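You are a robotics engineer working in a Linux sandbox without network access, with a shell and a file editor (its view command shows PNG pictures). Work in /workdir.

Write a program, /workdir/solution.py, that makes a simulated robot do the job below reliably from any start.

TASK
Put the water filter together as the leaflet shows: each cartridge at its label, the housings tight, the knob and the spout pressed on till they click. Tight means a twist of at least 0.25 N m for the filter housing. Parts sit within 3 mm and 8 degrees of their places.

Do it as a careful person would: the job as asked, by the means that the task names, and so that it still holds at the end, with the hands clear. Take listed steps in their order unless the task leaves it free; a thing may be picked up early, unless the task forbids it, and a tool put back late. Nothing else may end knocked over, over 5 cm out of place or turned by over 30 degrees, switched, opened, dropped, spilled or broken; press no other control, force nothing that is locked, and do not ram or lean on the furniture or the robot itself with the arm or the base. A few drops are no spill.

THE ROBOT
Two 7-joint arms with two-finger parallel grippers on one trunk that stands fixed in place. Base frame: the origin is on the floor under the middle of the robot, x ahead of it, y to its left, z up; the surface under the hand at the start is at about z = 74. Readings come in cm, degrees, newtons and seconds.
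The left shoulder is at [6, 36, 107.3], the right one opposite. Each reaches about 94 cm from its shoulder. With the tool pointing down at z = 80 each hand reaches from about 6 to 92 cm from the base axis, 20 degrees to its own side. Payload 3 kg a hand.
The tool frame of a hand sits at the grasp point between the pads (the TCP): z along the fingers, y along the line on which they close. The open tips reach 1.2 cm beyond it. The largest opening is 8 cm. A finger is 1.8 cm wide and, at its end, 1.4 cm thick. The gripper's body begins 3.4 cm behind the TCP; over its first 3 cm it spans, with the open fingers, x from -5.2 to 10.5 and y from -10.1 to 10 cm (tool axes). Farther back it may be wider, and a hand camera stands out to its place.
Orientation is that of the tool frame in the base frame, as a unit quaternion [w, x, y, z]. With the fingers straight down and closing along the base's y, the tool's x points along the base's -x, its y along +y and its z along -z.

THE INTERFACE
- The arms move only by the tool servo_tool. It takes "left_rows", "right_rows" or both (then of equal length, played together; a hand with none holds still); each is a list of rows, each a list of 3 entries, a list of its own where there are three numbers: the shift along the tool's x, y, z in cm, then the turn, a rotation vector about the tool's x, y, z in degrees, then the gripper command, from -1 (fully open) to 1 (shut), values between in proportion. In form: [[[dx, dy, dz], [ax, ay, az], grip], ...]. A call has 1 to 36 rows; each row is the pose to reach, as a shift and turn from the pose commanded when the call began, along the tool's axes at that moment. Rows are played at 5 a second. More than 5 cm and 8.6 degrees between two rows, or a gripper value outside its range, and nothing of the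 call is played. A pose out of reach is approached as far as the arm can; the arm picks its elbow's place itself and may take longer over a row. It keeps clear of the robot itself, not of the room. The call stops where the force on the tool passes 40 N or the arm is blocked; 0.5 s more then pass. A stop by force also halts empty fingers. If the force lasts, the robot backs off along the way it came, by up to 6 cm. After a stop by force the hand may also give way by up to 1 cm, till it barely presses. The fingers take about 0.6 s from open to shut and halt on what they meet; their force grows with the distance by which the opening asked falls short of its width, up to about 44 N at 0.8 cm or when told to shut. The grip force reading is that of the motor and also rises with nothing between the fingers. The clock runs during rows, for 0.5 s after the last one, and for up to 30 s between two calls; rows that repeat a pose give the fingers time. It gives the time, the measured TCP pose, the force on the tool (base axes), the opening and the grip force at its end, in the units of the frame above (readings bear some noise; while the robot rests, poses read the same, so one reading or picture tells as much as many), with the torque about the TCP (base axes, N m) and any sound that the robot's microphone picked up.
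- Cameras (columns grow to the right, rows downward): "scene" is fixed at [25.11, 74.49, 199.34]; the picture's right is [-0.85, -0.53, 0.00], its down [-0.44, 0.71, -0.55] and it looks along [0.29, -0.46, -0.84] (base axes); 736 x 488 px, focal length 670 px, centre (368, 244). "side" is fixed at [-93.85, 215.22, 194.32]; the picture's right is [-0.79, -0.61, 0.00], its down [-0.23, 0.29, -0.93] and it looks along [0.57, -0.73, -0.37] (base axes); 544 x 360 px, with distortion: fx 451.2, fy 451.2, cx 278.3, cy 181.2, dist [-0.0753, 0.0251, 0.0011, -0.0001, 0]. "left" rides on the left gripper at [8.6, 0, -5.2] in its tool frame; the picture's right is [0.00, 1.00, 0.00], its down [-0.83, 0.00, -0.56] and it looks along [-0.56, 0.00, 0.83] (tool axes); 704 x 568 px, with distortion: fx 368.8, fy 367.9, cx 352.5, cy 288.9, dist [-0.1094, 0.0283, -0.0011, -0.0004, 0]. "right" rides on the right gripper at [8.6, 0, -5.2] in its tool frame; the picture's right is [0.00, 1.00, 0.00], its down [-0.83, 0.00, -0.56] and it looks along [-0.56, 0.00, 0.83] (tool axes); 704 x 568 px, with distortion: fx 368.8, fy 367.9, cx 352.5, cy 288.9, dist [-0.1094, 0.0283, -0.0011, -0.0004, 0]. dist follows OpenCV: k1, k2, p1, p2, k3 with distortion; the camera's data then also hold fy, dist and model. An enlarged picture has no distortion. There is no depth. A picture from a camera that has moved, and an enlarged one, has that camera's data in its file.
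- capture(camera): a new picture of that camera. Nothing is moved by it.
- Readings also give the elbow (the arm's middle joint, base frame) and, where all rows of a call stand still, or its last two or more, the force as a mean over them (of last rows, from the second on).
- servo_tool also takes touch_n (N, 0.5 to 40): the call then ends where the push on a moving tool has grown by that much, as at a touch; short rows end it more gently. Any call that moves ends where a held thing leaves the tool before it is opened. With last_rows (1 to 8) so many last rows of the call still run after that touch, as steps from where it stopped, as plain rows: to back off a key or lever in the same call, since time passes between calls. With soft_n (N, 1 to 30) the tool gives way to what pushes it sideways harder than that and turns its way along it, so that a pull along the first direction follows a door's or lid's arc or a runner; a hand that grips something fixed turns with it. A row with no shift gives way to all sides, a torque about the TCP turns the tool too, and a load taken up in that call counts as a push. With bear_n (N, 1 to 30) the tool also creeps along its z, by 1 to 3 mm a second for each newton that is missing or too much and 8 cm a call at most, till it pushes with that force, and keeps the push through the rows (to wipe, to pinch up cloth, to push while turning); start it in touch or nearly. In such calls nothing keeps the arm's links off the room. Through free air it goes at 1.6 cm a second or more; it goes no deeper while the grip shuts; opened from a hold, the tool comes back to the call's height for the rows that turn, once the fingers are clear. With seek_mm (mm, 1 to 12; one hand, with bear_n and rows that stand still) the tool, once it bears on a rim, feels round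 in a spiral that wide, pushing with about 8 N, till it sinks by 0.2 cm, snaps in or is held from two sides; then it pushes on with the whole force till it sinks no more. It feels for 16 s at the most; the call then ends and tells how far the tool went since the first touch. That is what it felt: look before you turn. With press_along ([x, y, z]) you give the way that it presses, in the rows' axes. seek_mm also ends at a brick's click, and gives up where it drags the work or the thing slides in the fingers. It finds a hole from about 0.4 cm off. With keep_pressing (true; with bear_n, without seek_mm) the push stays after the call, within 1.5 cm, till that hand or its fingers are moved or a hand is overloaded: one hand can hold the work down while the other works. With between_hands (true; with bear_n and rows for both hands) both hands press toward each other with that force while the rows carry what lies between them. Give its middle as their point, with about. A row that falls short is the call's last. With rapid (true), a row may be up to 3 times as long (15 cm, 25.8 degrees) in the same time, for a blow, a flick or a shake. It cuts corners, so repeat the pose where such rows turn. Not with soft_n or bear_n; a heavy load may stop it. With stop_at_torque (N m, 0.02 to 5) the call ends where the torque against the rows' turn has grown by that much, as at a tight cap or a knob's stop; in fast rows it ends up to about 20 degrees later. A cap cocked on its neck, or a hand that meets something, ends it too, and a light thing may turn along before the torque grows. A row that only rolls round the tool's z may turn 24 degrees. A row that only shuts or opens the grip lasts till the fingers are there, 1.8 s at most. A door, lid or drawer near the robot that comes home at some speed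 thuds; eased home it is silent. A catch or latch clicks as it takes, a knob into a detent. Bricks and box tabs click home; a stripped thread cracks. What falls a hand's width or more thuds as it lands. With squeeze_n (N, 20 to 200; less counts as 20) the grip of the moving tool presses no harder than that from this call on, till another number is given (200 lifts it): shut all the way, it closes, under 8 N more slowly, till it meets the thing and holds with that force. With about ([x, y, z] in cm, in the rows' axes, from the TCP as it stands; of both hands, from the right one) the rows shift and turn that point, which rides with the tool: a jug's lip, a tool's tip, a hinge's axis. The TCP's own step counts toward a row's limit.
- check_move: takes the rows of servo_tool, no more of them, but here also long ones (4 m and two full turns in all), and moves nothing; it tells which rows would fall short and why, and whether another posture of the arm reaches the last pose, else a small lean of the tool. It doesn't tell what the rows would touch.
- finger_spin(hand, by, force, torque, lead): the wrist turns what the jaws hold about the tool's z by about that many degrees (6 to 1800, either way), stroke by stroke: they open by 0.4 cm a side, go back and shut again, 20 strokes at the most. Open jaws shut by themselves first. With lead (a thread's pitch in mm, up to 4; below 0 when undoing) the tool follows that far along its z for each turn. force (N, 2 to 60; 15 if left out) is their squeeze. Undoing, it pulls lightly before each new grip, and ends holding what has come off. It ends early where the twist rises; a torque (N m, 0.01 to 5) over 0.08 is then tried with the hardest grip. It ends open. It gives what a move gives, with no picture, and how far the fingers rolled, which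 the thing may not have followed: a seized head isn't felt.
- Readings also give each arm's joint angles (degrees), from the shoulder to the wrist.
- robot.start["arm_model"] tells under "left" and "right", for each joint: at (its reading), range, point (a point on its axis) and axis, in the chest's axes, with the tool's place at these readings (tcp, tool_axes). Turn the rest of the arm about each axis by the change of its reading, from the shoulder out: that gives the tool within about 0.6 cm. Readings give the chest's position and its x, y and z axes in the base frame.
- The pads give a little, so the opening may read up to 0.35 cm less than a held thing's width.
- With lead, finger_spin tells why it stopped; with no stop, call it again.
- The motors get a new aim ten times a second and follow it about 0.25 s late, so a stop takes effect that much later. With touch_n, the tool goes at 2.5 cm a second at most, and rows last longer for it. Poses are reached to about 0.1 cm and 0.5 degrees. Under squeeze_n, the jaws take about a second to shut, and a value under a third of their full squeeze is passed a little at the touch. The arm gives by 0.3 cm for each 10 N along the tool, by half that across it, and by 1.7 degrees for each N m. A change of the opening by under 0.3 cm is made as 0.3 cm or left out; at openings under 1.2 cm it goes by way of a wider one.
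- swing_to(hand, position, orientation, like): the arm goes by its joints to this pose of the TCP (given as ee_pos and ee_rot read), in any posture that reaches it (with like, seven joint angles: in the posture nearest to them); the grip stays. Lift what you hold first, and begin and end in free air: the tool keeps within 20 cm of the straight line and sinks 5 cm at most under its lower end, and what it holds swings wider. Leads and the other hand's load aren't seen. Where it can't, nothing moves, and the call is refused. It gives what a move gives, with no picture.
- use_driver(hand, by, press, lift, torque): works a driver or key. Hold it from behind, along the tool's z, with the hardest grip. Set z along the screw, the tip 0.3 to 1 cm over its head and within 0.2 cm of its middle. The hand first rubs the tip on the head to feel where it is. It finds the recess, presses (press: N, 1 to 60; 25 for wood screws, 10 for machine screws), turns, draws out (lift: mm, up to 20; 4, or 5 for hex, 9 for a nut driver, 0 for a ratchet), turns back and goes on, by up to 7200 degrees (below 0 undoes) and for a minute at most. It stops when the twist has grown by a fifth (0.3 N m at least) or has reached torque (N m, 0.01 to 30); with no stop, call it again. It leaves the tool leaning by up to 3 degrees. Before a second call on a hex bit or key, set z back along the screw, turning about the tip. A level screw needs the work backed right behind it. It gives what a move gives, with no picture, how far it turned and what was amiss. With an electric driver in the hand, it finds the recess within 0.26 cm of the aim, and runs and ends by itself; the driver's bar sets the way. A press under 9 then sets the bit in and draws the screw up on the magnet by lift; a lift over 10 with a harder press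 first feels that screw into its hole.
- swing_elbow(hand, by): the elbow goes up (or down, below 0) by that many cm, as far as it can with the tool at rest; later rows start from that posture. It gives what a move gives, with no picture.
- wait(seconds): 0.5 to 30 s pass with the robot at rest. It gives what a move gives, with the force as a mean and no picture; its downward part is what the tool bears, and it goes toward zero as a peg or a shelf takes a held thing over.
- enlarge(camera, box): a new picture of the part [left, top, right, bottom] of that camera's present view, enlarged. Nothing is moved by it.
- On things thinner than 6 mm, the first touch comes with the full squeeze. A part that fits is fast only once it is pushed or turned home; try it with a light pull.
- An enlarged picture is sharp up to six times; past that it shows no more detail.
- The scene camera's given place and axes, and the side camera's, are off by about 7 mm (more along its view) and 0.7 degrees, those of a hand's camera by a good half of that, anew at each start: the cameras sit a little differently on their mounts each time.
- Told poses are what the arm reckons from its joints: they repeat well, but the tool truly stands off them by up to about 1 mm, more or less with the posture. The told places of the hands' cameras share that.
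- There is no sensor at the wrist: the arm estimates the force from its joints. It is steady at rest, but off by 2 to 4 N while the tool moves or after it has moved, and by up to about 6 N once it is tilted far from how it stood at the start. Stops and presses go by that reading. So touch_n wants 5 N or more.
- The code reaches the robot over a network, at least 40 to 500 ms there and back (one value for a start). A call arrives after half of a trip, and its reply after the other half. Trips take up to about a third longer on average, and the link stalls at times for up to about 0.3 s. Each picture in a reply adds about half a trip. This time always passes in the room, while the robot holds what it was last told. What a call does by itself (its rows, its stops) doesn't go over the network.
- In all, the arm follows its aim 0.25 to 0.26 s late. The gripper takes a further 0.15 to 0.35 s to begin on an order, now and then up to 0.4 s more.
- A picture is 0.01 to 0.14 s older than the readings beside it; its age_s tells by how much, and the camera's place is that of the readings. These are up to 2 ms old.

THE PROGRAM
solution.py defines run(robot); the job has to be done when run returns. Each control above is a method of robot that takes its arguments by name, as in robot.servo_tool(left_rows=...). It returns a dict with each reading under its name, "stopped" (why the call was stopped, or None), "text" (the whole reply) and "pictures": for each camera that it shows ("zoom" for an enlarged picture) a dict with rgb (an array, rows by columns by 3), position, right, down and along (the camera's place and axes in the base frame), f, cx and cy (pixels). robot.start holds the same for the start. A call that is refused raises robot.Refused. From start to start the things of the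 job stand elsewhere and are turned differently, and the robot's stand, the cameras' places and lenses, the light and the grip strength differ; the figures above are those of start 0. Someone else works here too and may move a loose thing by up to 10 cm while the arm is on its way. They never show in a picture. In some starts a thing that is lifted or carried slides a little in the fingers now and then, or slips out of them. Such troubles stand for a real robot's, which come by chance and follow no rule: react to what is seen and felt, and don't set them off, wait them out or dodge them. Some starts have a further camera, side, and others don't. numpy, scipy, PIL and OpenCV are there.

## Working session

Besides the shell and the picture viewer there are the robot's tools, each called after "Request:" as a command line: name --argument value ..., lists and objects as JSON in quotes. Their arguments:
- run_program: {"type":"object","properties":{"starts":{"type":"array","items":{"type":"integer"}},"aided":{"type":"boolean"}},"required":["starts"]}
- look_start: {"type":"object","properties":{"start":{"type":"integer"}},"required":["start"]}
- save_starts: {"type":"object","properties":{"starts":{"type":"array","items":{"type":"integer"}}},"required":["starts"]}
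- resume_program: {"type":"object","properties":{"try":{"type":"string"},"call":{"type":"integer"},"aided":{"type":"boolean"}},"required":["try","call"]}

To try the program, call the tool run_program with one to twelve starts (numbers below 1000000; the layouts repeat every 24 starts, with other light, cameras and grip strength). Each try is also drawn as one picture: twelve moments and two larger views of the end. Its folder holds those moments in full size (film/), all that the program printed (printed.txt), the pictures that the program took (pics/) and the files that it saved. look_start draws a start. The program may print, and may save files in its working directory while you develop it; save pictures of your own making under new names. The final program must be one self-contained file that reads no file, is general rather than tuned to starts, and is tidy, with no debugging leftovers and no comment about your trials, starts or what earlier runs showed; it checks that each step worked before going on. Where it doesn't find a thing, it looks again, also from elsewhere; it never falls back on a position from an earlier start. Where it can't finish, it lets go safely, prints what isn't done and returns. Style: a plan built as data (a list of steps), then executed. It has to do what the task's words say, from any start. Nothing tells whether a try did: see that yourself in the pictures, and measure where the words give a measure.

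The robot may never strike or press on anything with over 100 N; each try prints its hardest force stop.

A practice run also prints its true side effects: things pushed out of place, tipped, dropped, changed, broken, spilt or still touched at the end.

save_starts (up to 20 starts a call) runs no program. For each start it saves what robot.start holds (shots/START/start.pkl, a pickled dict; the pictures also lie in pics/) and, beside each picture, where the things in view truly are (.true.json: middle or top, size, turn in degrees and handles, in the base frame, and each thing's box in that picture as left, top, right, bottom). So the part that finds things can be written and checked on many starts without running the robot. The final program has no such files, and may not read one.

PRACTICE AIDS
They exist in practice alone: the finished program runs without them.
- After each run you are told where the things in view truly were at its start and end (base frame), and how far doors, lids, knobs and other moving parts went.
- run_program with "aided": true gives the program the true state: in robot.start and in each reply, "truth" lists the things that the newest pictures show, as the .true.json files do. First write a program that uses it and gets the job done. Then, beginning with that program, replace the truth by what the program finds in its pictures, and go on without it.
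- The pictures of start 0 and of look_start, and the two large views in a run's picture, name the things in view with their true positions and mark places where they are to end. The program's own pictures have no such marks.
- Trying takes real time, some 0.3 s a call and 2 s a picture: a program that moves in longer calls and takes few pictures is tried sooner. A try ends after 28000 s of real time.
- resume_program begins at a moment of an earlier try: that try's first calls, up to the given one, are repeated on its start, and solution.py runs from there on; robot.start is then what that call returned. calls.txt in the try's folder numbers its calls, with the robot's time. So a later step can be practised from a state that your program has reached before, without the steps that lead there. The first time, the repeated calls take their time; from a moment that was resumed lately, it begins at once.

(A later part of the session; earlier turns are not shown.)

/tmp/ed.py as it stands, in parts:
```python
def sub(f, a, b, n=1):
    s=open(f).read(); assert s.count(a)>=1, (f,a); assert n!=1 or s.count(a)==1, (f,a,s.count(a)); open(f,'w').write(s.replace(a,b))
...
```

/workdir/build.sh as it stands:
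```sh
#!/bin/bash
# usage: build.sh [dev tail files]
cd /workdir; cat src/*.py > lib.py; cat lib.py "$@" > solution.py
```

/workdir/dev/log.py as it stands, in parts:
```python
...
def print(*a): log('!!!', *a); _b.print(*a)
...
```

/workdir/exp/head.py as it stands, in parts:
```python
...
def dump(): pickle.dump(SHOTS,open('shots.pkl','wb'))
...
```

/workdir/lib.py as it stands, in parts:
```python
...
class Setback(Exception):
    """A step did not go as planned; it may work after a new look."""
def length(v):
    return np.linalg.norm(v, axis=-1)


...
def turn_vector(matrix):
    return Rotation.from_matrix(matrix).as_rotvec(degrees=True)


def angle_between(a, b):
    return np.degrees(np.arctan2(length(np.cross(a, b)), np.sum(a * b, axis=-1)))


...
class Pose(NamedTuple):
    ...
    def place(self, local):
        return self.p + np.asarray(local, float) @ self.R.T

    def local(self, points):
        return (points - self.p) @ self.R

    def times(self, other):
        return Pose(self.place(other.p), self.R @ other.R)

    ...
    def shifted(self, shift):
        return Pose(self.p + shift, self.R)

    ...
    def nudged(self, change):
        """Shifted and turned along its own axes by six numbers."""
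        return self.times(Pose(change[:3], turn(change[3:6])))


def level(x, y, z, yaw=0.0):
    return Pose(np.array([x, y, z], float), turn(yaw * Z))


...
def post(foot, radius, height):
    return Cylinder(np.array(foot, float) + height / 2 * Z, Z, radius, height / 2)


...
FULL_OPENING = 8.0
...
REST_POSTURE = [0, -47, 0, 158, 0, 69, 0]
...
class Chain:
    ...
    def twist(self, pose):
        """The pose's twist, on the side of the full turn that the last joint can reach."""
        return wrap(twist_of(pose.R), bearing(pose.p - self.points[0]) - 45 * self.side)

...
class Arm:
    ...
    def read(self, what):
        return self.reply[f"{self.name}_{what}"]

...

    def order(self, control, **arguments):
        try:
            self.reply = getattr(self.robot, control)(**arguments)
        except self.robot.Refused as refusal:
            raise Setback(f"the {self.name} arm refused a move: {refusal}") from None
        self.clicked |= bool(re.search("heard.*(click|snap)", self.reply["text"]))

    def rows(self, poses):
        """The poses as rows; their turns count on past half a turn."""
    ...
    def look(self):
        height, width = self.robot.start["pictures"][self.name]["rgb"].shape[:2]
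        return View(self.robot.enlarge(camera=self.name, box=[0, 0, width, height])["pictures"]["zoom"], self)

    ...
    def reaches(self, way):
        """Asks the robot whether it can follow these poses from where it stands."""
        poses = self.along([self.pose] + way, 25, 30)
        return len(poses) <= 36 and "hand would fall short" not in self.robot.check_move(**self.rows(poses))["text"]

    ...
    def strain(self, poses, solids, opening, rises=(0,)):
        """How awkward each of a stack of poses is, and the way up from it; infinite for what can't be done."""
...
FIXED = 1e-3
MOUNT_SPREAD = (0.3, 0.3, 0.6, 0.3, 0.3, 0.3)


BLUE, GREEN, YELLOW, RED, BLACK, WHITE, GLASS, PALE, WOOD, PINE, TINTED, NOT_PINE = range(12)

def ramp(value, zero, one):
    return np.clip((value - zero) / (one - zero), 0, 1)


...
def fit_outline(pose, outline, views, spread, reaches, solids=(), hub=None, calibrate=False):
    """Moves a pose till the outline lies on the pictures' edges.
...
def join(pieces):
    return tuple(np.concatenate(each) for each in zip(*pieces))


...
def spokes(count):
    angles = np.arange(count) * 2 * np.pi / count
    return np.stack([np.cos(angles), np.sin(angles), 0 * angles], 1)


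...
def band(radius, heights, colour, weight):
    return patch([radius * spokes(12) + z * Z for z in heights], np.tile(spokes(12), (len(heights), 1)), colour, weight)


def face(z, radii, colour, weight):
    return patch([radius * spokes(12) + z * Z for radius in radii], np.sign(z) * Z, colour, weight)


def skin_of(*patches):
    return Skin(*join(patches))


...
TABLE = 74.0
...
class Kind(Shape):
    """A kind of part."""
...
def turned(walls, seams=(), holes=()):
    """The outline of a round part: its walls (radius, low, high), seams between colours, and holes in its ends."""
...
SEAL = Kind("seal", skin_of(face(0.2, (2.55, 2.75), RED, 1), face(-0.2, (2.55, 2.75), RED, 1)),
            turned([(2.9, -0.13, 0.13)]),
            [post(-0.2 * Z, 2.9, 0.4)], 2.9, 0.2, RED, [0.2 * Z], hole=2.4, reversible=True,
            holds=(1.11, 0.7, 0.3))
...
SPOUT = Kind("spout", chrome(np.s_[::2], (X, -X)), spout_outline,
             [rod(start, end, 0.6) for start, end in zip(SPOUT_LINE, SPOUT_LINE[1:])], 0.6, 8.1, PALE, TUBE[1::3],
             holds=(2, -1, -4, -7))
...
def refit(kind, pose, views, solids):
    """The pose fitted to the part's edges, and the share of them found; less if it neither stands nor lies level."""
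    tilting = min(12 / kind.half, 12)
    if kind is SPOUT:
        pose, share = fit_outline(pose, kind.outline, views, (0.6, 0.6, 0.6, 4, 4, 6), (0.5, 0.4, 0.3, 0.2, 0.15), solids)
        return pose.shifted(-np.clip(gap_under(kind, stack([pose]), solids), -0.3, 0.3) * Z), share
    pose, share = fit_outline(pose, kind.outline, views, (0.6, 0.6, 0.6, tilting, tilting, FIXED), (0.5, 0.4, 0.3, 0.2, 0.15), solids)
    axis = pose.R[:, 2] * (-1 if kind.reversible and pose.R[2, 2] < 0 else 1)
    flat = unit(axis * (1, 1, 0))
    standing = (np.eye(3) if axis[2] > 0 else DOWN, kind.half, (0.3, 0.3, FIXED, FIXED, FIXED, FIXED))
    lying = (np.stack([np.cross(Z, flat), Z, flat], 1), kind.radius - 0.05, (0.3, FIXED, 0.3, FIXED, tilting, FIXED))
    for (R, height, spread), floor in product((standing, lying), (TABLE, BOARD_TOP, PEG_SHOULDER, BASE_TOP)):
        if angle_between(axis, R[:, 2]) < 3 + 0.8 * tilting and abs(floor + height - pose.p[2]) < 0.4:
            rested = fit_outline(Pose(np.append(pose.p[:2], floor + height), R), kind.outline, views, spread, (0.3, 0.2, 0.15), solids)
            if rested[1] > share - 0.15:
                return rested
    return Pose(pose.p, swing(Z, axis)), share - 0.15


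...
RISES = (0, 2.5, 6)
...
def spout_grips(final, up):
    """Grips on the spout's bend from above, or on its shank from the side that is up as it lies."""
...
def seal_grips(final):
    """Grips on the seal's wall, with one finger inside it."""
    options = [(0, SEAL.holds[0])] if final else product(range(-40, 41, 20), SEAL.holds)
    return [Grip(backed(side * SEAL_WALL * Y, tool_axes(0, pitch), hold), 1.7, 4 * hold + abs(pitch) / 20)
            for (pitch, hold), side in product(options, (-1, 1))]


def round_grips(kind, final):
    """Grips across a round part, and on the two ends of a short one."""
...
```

```bash
cd /workdir && cp -r src src_036 && cat > dev/wrap.py <<'E'
import ast, glob, io, tokenize, sys
LIMIT = 120
def breaks(text):
    """(line, column, depth, indent, rank) of the places where a line may be broken."""
    out, stack, prev = [], [], None
    for t in tokenize.generate_tokens(io.StringIO(text).readline):
        if t.type in (tokenize.NL, tokenize.COMMENT): continue
        if stack and prev and prev.end[0] == t.start[0]:
            if prev.string == ',' and t.string not in ')]}': out.append((t.start[0], t.start[1], len(stack), stack[-1], 1))
            elif t.type == tokenize.NAME and t.string in ('for', 'if', 'or', 'and'): out.append((t.start[0], t.start[1], len(stack), stack[-1], 0))
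            elif t.string in '+|' and t.type == tokenize.OP and prev.string not in '(,[': out.append((t.start[0], t.start[1], len(stack), stack[-1], 2))
        if t.type == tokenize.OP and t.string in '([{': stack.append(t.end[1])
        if t.type == tokenize.OP and t.string in ')]}': stack.pop()
        prev = t
    return out
for f in sorted(glob.glob('src/*.py')):
    text = open(f).read(); before = ast.dump(ast.parse(text)); skip = set()
    while True:
        lines = text.split('\n')
        long = [k for k, l in enumerate(lines) if len(l) > LIMIT and l not in skip]
        if not long: break
        k = long[0]; l = lines[k]
        opts = [b for b in breaks(text) if b[0] == k + 1 and b[1] <= LIMIT and b[3] + len(l) - b[1] <= LIMIT and b[1] > b[3] + 6]
        if not opts: skip.add(l); print('HAND', f, l.strip()); continue
        b = min(opts, key=lambda b: (b[2], b[4], abs(b[1] - (len(l) + b[3]) / 2 - 12)))
        lines[k:k + 1] = [l[:b[1]].rstrip(), ' ' * b[3] + l[b[1]:]]
        text = '\n'.join(lines)
    assert ast.dump(ast.parse(text)) == before
    open(f, 'w').write(text)
E
python dev/wrap.py; diff -r src_036 src | grep '^>' | cut -c3-
```

```text
HAND src/20_arm.py """Forearm and wrist as balls in the base frame, the elbow's first: their centres (poses x balls x 3) and radii."""
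HAND src/60_scene.py if share < (0.5 if kind is SEAL else 0.25) or length(pose.p - seat.p) > 0.35 or length(turn_vector(seat.R.T @ pose.R)) > 6:
HAND src/70_planning.py found = spout_grips(final, part.pose.R[2]) if kind is SPOUT else seal_grips(final) if kind is SEAL else round_grips(kind, final)
HAND src/70_planning.py """The fingers at the low and the high side of a seal that lies askew on its neck, and then on either side of the neck."""
HAND src/70_planning.py """The stack of tool poses, leaning and turned in many ways, that put the lowest corner of the shut fingers at these points."""
        rest = np.minimum(clearances(*carried(poses, BODY_BALLS), solids),
                          clearances(*self.chain.balls(angles), solids))
            if length(self.pose.p - place.p) > 1 or np.abs(np.subtract(self.read("joint angles"),
                                                                       REST_POSTURE)).max() > 40:
    return is_blue, green, yellow, is_red, pale * ramp(-light, 1.0,
                                                       1.4), white, glass, pale, wood, pine, 1 - white, 1 - pine
        return (np.abs(pixels - self.size / 2) < self.size / 2 - 4).all(-1) & (self.open[index[..., 1],
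                                                                                         index[..., 0]] > 0)
        offset = steps[best] + pitch * np.clip(0.5 * (before - after) / np.minimum(before - 2 * top + after, -1e-9),
                                               -1, 1)
    return sorted((view for view in views if view.shows(view.project(point))),
                  key=lambda view: length(view.pose.p - point))[:count]
    points, tangents = join([segment((0.9, y, -0.3), (0.9, y, 0.8), 6)
                             for y in np.array([-1, 1]) * (arm.width / 2 + 0.95)])
    return points, np.broadcast_to(normals, points.shape), np.full(len(points), colour), np.full(len(points),
                                                                                                 weight / len(points))
    return best_of(climb(level(*places[ratings[k].argmax()], yaws[k]), rate, spread)
                   for k in np.argsort(ratings.max(1))[-3:])
    skin = skin_of(patch([frame(11.2, 9.2), frame(11.2, 9.2) * 0.8], Z, PINE, 1),
                   patch(frame(13, 11), Z, NOT_PINE, 0.6))
    [block((-82, -9, -50), (9, 200, 0)), block((0.8, -9, -50), (50, 200, 200)),
     block((-150, -50, -50), (9, -0.8, 200))])
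            *[patch([side * x * X + share * SLOPE for side in (-1, 1) for share in np.arange(0.03, 0.4, 0.05)],
                    Z, colour, 0.6)
                       for xs, ys in (((-3.5 - grown, 3.5 + grown), (-0.5, 0, 0.5)),
                                      ((-3, -1.5, 0, 1.5, 3), (-0.89 - grown, 0.89 + grown)))])
SEAL_BOARD = board("seal board",
                   [post((x, -5, 0), *size) for x in (-8.5, 0, 8.5) for size in ((2.72, 0.9), (2.2, 1.25))])
KNOB = Kind("knob", skin_of(band(1.35, (-0.8, 0, 0.8), BLUE, 1), face(1.1, (0.7, 1.25), BLUE, 0.7),
                            face(-1.1, (0.8, 1.25), BLUE, 0.7)),
            turned([(1.365, -1.01, 1.0)]), [post(-1.1 * Z, 1.4, 2.2)], 1.4, 1.1,
            BLUE, [0 * Z], holds=(0.9, 0.0, -0.5), slant=30)
                [post(-0.7 * Z, 1.8, 1.4)], 1.8, 0.7, colour, [0.7 * Z], hole=1.15,
                reversible=True, holds=(0.9, 0.3), slant=30)
SPOUT_LINE = np.array([(0, 0, -8.1),
                       *[(0, -3.6 * (1 - np.cos(a)), 3.9 + 3.6 * np.sin(a)) for a in np.linspace(0, np.pi, 9)],
TUBE, TUBE_RUNS = join([segment(start, end, int(2 * length(end - start)))
                        for start, end in zip(SPOUT_LINE, SPOUT_LINE[1:])])
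    return join([(TUBE + side * across, 0.7 * TUBE_RUNS) for side in (-0.6, 0.6)]
                + [rim(eye, SPOUT_LINE[0], 0.6, 1, 24)])
    heights = TABLE + (np.arange(0.4, 5.6, 0.55) if kind.hole
                       or kind is SPOUT else np.arange(1, 2 * kind.half + 5, 1.2))
    grid = np.stack(np.meshgrid(np.arange(low[0], high[0], 0.5), np.arange(low[1], high[1], 0.5),
                                heights, indexing="ij"), -1)
        zones = [((kind.hole < off) & (off < kind.radius), 1), (abs(off - kind.radius - 0.6) < 0.3, -0.7),
                 (off < kind.hole - 0.4, -0.3)]
        pose, share = fit_outline(pose, kind.outline, views, (0.6, 0.6, 0.6, 4, 4, 6),
                                  (0.5, 0.4, 0.3, 0.2, 0.15), solids)
    pose, share = fit_outline(pose, kind.outline, views, (0.6, 0.6, 0.6, tilting, tilting, FIXED),
                              (0.5, 0.4, 0.3, 0.2, 0.15), solids)
            rested = fit_outline(Pose(np.append(pose.p[:2], floor + height), R), kind.outline,
                                 views, spread, (0.3, 0.2, 0.15), solids)
        pose, share = fit_outline(hub.nudged(np.r_[0 * Z, lean * X]).times(level(*SPOUT.half * Z)),
                                  SPOUT.outline, views,
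        starts = [Pose(seed + rise * Z - R @ anchor, R)
                  for rise, anchor, R in product((-1, 0, 1), kind.anchors, restings(kind))]
            if len(tried) < 4 and ratings[k] > 0.15 and all(angle_between(starts[k].R[:, 2], axis) > 35
                                                            for axis in tried):
        pose, score = spot(BASE.skin, views, lattice(np.arange(48, 92, 1), np.arange(-28, 24, 1.5), (BASE_TOP,)),
                           np.arange(-135, -44, 6))
        return spot(LABEL_SKIN, views, self.base.p + lattice(shifts, shifts, (0,)),
                    bearing(self.base.R[:, 0]) + np.array([-3, 0, 3]))[0]
            pose, share = fit_outline(pose, BASE.outline, views, (1, 1, 0.03, FIXED, FIXED, 3),
                                      BASE_REACHES, calibrate=True)
            shares, seen = join([view.shades(self.base.place(label + frame(3.3, 0.7, 0.5)), kind.colour)
                                 for view in views])
            self.fixtures[shape] = fit_outline(self.fixtures[shape], shape.outline, views, ON_LEVEL,
                                               (1, 0.7, 0.5, 0.3))[0]
            pose, quality = self.find(kind, self.masked(views), self.solids(), (30, self.fixtures[ROOM].p[1]),
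                                      (self.fixtures[ROOM].p[0], 66))
            board, share = fit_outline(self.fixtures[SPOUT_BOARD], SPOUT_BOARD.outline, views, ON_LEVEL,
                                       (0.7, 0.5, 0.3, 0.2), self.solids())
            pose, share = fit_outline(part.pose, kind.outline, views, spread, (0.5, 0.35, 0.25, 0.15, 0.1),
                                      solids, level(*part.pose.p))
        askew = [seat.nudged(np.r_[0.4 * low + 0.7 * Z, 14 * np.cross(Z, low)])
                 for low in spokes(6)] + [seat.shifted(1.3 * Z)]
        pose, share = best_of(fit_outline(start, kind.outline, views, (0.3, 0.3, 0.4, 5, 5, FIXED),
                                          (0.5, 0.4, 0.3, 0.2, 0.15, 0.1), solids)
        return fit_outline(hub.times(arm.held.pose), kind.outline, [view], spread,
                           (0.6, 0.45, 0.3, 0.2, 0.12, 0.1), hub=hub)
        pose, share = fit_outline(hub.times(arm.held.pose), foot_outline, [view], IN_FINGERS,
                                  (0.25, 0.15, 0.1, 0.08), hub=hub)
    found = [Grip(backed(hold * Z, tool_axes(0, pitch), back), opening,
                  5 * back * abs(np.sin(np.radians(pitch))) * (kind.half > 2))
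        costs = arm.strain(poses, solids, opening,
                           RISES) + 6 * abs(poses.R[:, 2, 1]) + (arm.chain.twist(poses) / 120) ** 2
        picks += [(cost + options[number].cost, number, pose)
                  for cost, (number, pose) in zip(costs, some) if cost < np.inf]
                poses.append(Pose(np.append(place[:2], height) - turn(twist * Z) @ (part.p * (1, 1, 0)),
                                  tool_axes(twist, lean)))
        picks = fingertips_at(part.pose.p + kind.radius * (0.95 * Z - 0.3 * way)
                              + np.outer((-0.4, 0, 0.4), kind.half * axis))
        costs = arm.strain(picks, solids, 0,
                           RISES) + 2 * abs(picks.R[:, :, 1] @ way) + abs(part.pose.local(picks.p)[:, 2]) / 2
    costs = arm.strain(poses, solids,
                       FULL_OPENING) + options[:, 0] / 6 + abs(options[:, 2] - 32) / 20 + (options[:, 1] / 90) ** 2
UNSEEN = [block((30, -200, 0), (200, 200, 92)), block((76, -200, 0), (200, 200, 101)),
          block((-100, -200, 0), (200, -52, 300))]
CALIBRATION = [((-2.5, 2, 0), *way)
               for way in ((36, 0, 20), (27, -50, 35), (28, 35, 35), (20, 0, 30), (22, -20, 12), (30, -85, 28))]
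            self.cartridges = scene.read_labels(self.calibrate(self.arms[1], views)
                                                + self.calibrate(self.arms[0], views))
            moves = [move for arm, part in product(self.arms, parts) if part.shape in kinds
                     for move in planner(self.scene, arm, part, *seat)]
        for (planner, make), step in product(((mending_moves, self.mend), (moves_to_seat, self.fit),
                                              (standing_moves, self.stand)), steps):
            scene.track_base([view if arm.held.shape.hole else view.without([arm.pose.place(arm.held.balls[:, :3])])],
                             scene.solids())
        work_down(move.arm, move.put,
                  across * np.sign(across @ (move.pick.p - move.put.p + 3 * move.part.pose.R[:, 2])))
```

```bash
cd /workdir && cat dev/ed.py | head -20 && python - <<'E'
exec(open('dev/ed.py').read())
sub(A,'''"""Forearm and wrist as balls in the base frame, the elbow's first: their centres (poses x balls x 3) and radii."""''',
 '''"""Forearm and wrist as balls, the elbow's first: their centres (poses x balls x 3) and radii."""''')
sub(A,'''            if length(self.pose.p - place.p) > 1 or np.abs(np.subtract(self.read("joint angles"),
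                                                                       REST_POSTURE)).max() > 40:
''','''            twisted = np.abs(np.subtract(self.read("joint angles"), REST_POSTURE)).max() > 40
            if twisted or length(self.pose.p - place.p) > 1:
''')
sub(A,'''    def order(self, control, **arguments):
        try:
            self.reply = getattr(self.robot, control)(**arguments)
        except self.robot.Refused as refusal:
            raise Setback(f"the {self.name} arm refused a move: {refusal}") from None
''','''    def ask(self, control, **arguments):
        try:
            return getattr(self.robot, control)(**arguments)
        except self.robot.Refused as refusal:
            raise Setback(f"the {self.name} arm refused {control}: {refusal}") from None

    def order(self, control, **arguments):
        self.reply = self.ask(control, **arguments)
''')
sub(A,'''self.robot.enlarge(camera=self.name, box''','''self.ask("enlarge", camera=self.name, box''')
sub(A,'''self.robot.check_move(**self.rows(poses))''','''self.ask("check_move", **self.rows(poses))''')
sub(V,'''    return is_blue, green, yellow, is_red, pale * ramp(-light, 1.0,
                                                       1.4), white, glass, pale, wood, pine, 1 - white, 1 - pine
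''','''    black = pale * ramp(-light, 1.0, 1.4)
    return is_blue, green, yellow, is_red, black, white, glass, pale, wood, pine, 1 - white, 1 - pine
''')
sub(V,'''        return (np.abs(pixels - self.size / 2) < self.size / 2 - 4).all(-1) & (self.open[index[..., 1],
                                                                                         index[..., 0]] > 0)
''','''        inside = (np.abs(pixels - self.size / 2) < self.size / 2 - 4).all(-1)
        return inside & (self.open[index[..., 1], index[..., 0]] > 0)
''')
sub(V,'''        offset = steps[best] + pitch * np.clip(0.5 * (before - after) / np.minimum(before - 2 * top + after, -1e-9),
                                               -1, 1)
''','''        curvature = np.minimum(before - 2 * top + after, -1e-9)
        offset = steps[best] + pitch * np.clip(0.5 * (before - after) / curvature, -1, 1)
''')
sub(V,'''    return points, np.broadcast_to(normals, points.shape), np.full(len(points), colour), np.full(len(points),
                                                                                                 weight / len(points))
''','''    count = len(points)
    return points, np.broadcast_to(normals, points.shape), np.full(count, colour), np.full(count, weight / count)
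''')
sub(V,'''MOUNT_SPREAD = (0.3, 0.3, 0.6, 0.3, 0.3, 0.3)


BLUE''','''MOUNT_SPREAD = (0.3, 0.3, 0.6, 0.3, 0.3, 0.3)
BLUE''')
sub(P,'''    heights = TABLE + (np.arange(0.4, 5.6, 0.55) if kind.hole
                       or kind is SPOUT else np.arange(1, 2 * kind.half + 5, 1.2))
    grid = np.stack(np.meshgrid(np.arange(low[0], high[0], 0.5), np.arange(low[1], high[1], 0.5),
                                heights, indexing="ij"), -1)
''','''    heights = np.arange(0.4, 5.6, 0.55) if kind.hole or kind is SPOUT else np.arange(1, 2 * kind.half + 5, 1.2)
    xs, ys = (np.arange(low[k], high[k], 0.5) for k in (0, 1))
    grid = np.stack(np.meshgrid(xs, ys, TABLE + heights, indexing="ij"), -1)
''')
sub(P,'''        pose, share = fit_outline(hub.nudged(np.r_[0 * Z, lean * X]).times(level(*SPOUT.half * Z)),
                                  SPOUT.outline, views,
                                  (0.05, 0.05, FIXED, 0.8, 0.8, 8), (0.6, 0.5, 0.4, 0.3, 0.2, 0.15), solids, hub)
''','''        start = hub.nudged(np.r_[0 * Z, lean * X]).times(level(*SPOUT.half * Z))
        pose, share = fit_outline(start, SPOUT.outline, views, (0.05, 0.05, FIXED, 0.8, 0.8, 8),
                                  (0.6, 0.5, 0.4, 0.3, 0.2, 0.15), solids, hub)
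''')
sub(P,'''            if len(tried) < 4 and ratings[k] > 0.15 and all(angle_between(starts[k].R[:, 2], axis) > 35
                                                            for axis in tried):
''','''            if len(tried) == 4 or ratings[k] <= 0.15:
                break
            if all(angle_between(starts[k].R[:, 2], axis) > 35 for axis in tried):
''')
sub(P,'''KNOB = Kind("knob", skin_of(band(1.35, (-0.8, 0, 0.8), BLUE, 1), face(1.1, (0.7, 1.25), BLUE, 0.7),
                            face(-1.1, (0.8, 1.25), BLUE, 0.7)),
            turned([(1.365, -1.01, 1.0)]), [post(-1.1 * Z, 1.4, 2.2)], 1.4, 1.1,
            BLUE, [0 * Z], holds=(0.9, 0.0, -0.5), slant=30)
''','''KNOB = Kind("knob",
            skin_of(band(1.35, (-0.8, 0, 0.8), BLUE, 1), face(1.1, (0.7, 1.25), BLUE, 0.7),
                    face(-1.1, (0.8, 1.25), BLUE, 0.7)),
            turned([(1.365, -1.01, 1.0)]),
            [post(-1.1 * Z, 1.4, 2.2)], 1.4, 1.1, BLUE, [0 * Z], holds=(0.9, 0.0, -0.5), slant=30)
''')
sub(S,'''        askew = [seat.nudged(np.r_[0.4 * low + 0.7 * Z, 14 * np.cross(Z, low)])
                 for low in spokes(6)] + [seat.shifted(1.3 * Z)]
''','''        askew = [seat.nudged(np.r_[0.4 * low + 0.7 * Z, 14 * np.cross(Z, low)]) for low in spokes(6)]
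        askew.append(seat.shifted(1.3 * Z))
''')
sub(S,'''        if share < (0.5 if kind is SEAL else 0.25) or length(pose.p - seat.p) > 0.35 or length(turn_vector(seat.R.T @ pose.R)) > 6:
''','''        astray = length(pose.p - seat.p) > 0.35 or length(turn_vector(seat.R.T @ pose.R)) > 6
        if astray or share < (0.5 if kind is SEAL else 0.25):
''')
sub(N,'''    found = spout_grips(final, part.pose.R[2]) if kind is SPOUT else seal_grips(final) if kind is SEAL else round_grips(kind, final)
''','''    if kind is SPOUT:
        found = spout_grips(final, part.pose.R[2])
    else:
        found = seal_grips(final) if kind is SEAL else round_grips(kind, final)
''')
sub(N,'''"""The fingers at the low and the high side of a seal that lies askew on its neck, and then on either side of the neck."""''',
'''"""The fingers at the low and the high side of a seal that lies askew on its neck, then centred on the neck."""''')
sub(N,'''"""The stack of tool poses, leaning and turned in many ways, that put the lowest corner of the shut fingers at these points."""''',
'''"""A stack of tool poses, leaning in many ways, that put the shut fingers' lowest corner at these points."""''')
sub(N,'''        costs = arm.strain(poses, solids, opening,
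                           RISES) + 6 * abs(poses.R[:, 2, 1]) + (arm.chain.twist(poses) / 120) ** 2
''','''        costs = arm.strain(poses, solids, opening, RISES)
        costs += 6 * abs(poses.R[:, 2, 1]) + (arm.chain.twist(poses) / 120) ** 2
''')
sub(N,'''        costs = arm.strain(picks, solids, 0,
                           RISES) + 2 * abs(picks.R[:, :, 1] @ way) + abs(part.pose.local(picks.p)[:, 2]) / 2
''','''        costs = arm.strain(picks, solids, 0, RISES)
        costs += 2 * abs(picks.R[:, :, 1] @ way) + abs(part.pose.local(picks.p)[:, 2]) / 2
''')
sub(N,'''    costs = arm.strain(poses, solids,
                       FULL_OPENING) + options[:, 0] / 6 + abs(options[:, 2] - 32) / 20 + (options[:, 1] / 90) ** 2
''','''    costs = arm.strain(poses, solids, FULL_OPENING)
    costs += options[:, 0] / 6 + abs(options[:, 2] - 32) / 20 + (options[:, 1] / 90) ** 2
''')
sub(J,'''        for (planner, make), step in product(((mending_moves, self.mend), (moves_to_seat, self.fit),
                                              (standing_moves, self.stand)), steps):
''','''        direct = ((mending_moves, self.mend), (moves_to_seat, self.fit), (standing_moves, self.stand))
        for (planner, make), step in product(direct, steps):
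''')
E
./build.sh; awk 'length($0) > 120 {print FILENAME":"FNR": "$0}' src/*.py; python -c "import lib"; cat dev/show.sh
```

```text
def sub(f, a, b, n=1):
    s=open(f).read(); assert s.count(a)>=1, (f,a); assert n!=1 or s.count(a)==1, (f,a,s.count(a)); open(f,'w').write(s.replace(a,b))
def cut(f, a, b, new):
    s=open(f).read(); i=s.index(a); j=s.index(b,i+1); open(f,'w').write(s[:i]+new+s[j:])
H='/workdir/src/00_head.py'; G='/workdir/src/10_geometry.py'; A='/workdir/src/20_arm.py'; V='/workdir/src/30_vision.py'; SH='/workdir/src/40_shapes.py'; P='/workdir/src/50_parts.py'; S='/workdir/src/60_scene.py'; N='/workdir/src/70_planning.py'; F='/workdir/src/80_fitting.py'; J='/workdir/src/90_job.py'
#!/bin/bash
# show.sh run from to : compact log between calls
awk -v a=$2 -v b=$3 '{c=substr($2,2)+0; if(c>=a && c<=b) print}' runs/$1/log.txt | grep -v "swing_\|^ *[0-9]* c[0-9]* *       [a-z]* *[a-z]* \[\|wait\|fit track \|fit track_base\|check_seat\|finge" | sed 's/stopped in.*changed by.*/TOUCH/; s/servo//; s/  */ /g' | cut -c1-${4:-190}
```

```bash
cd /workdir && ./build.sh dev/log.py && cp -r src src_037
```

```text
(no output)
```

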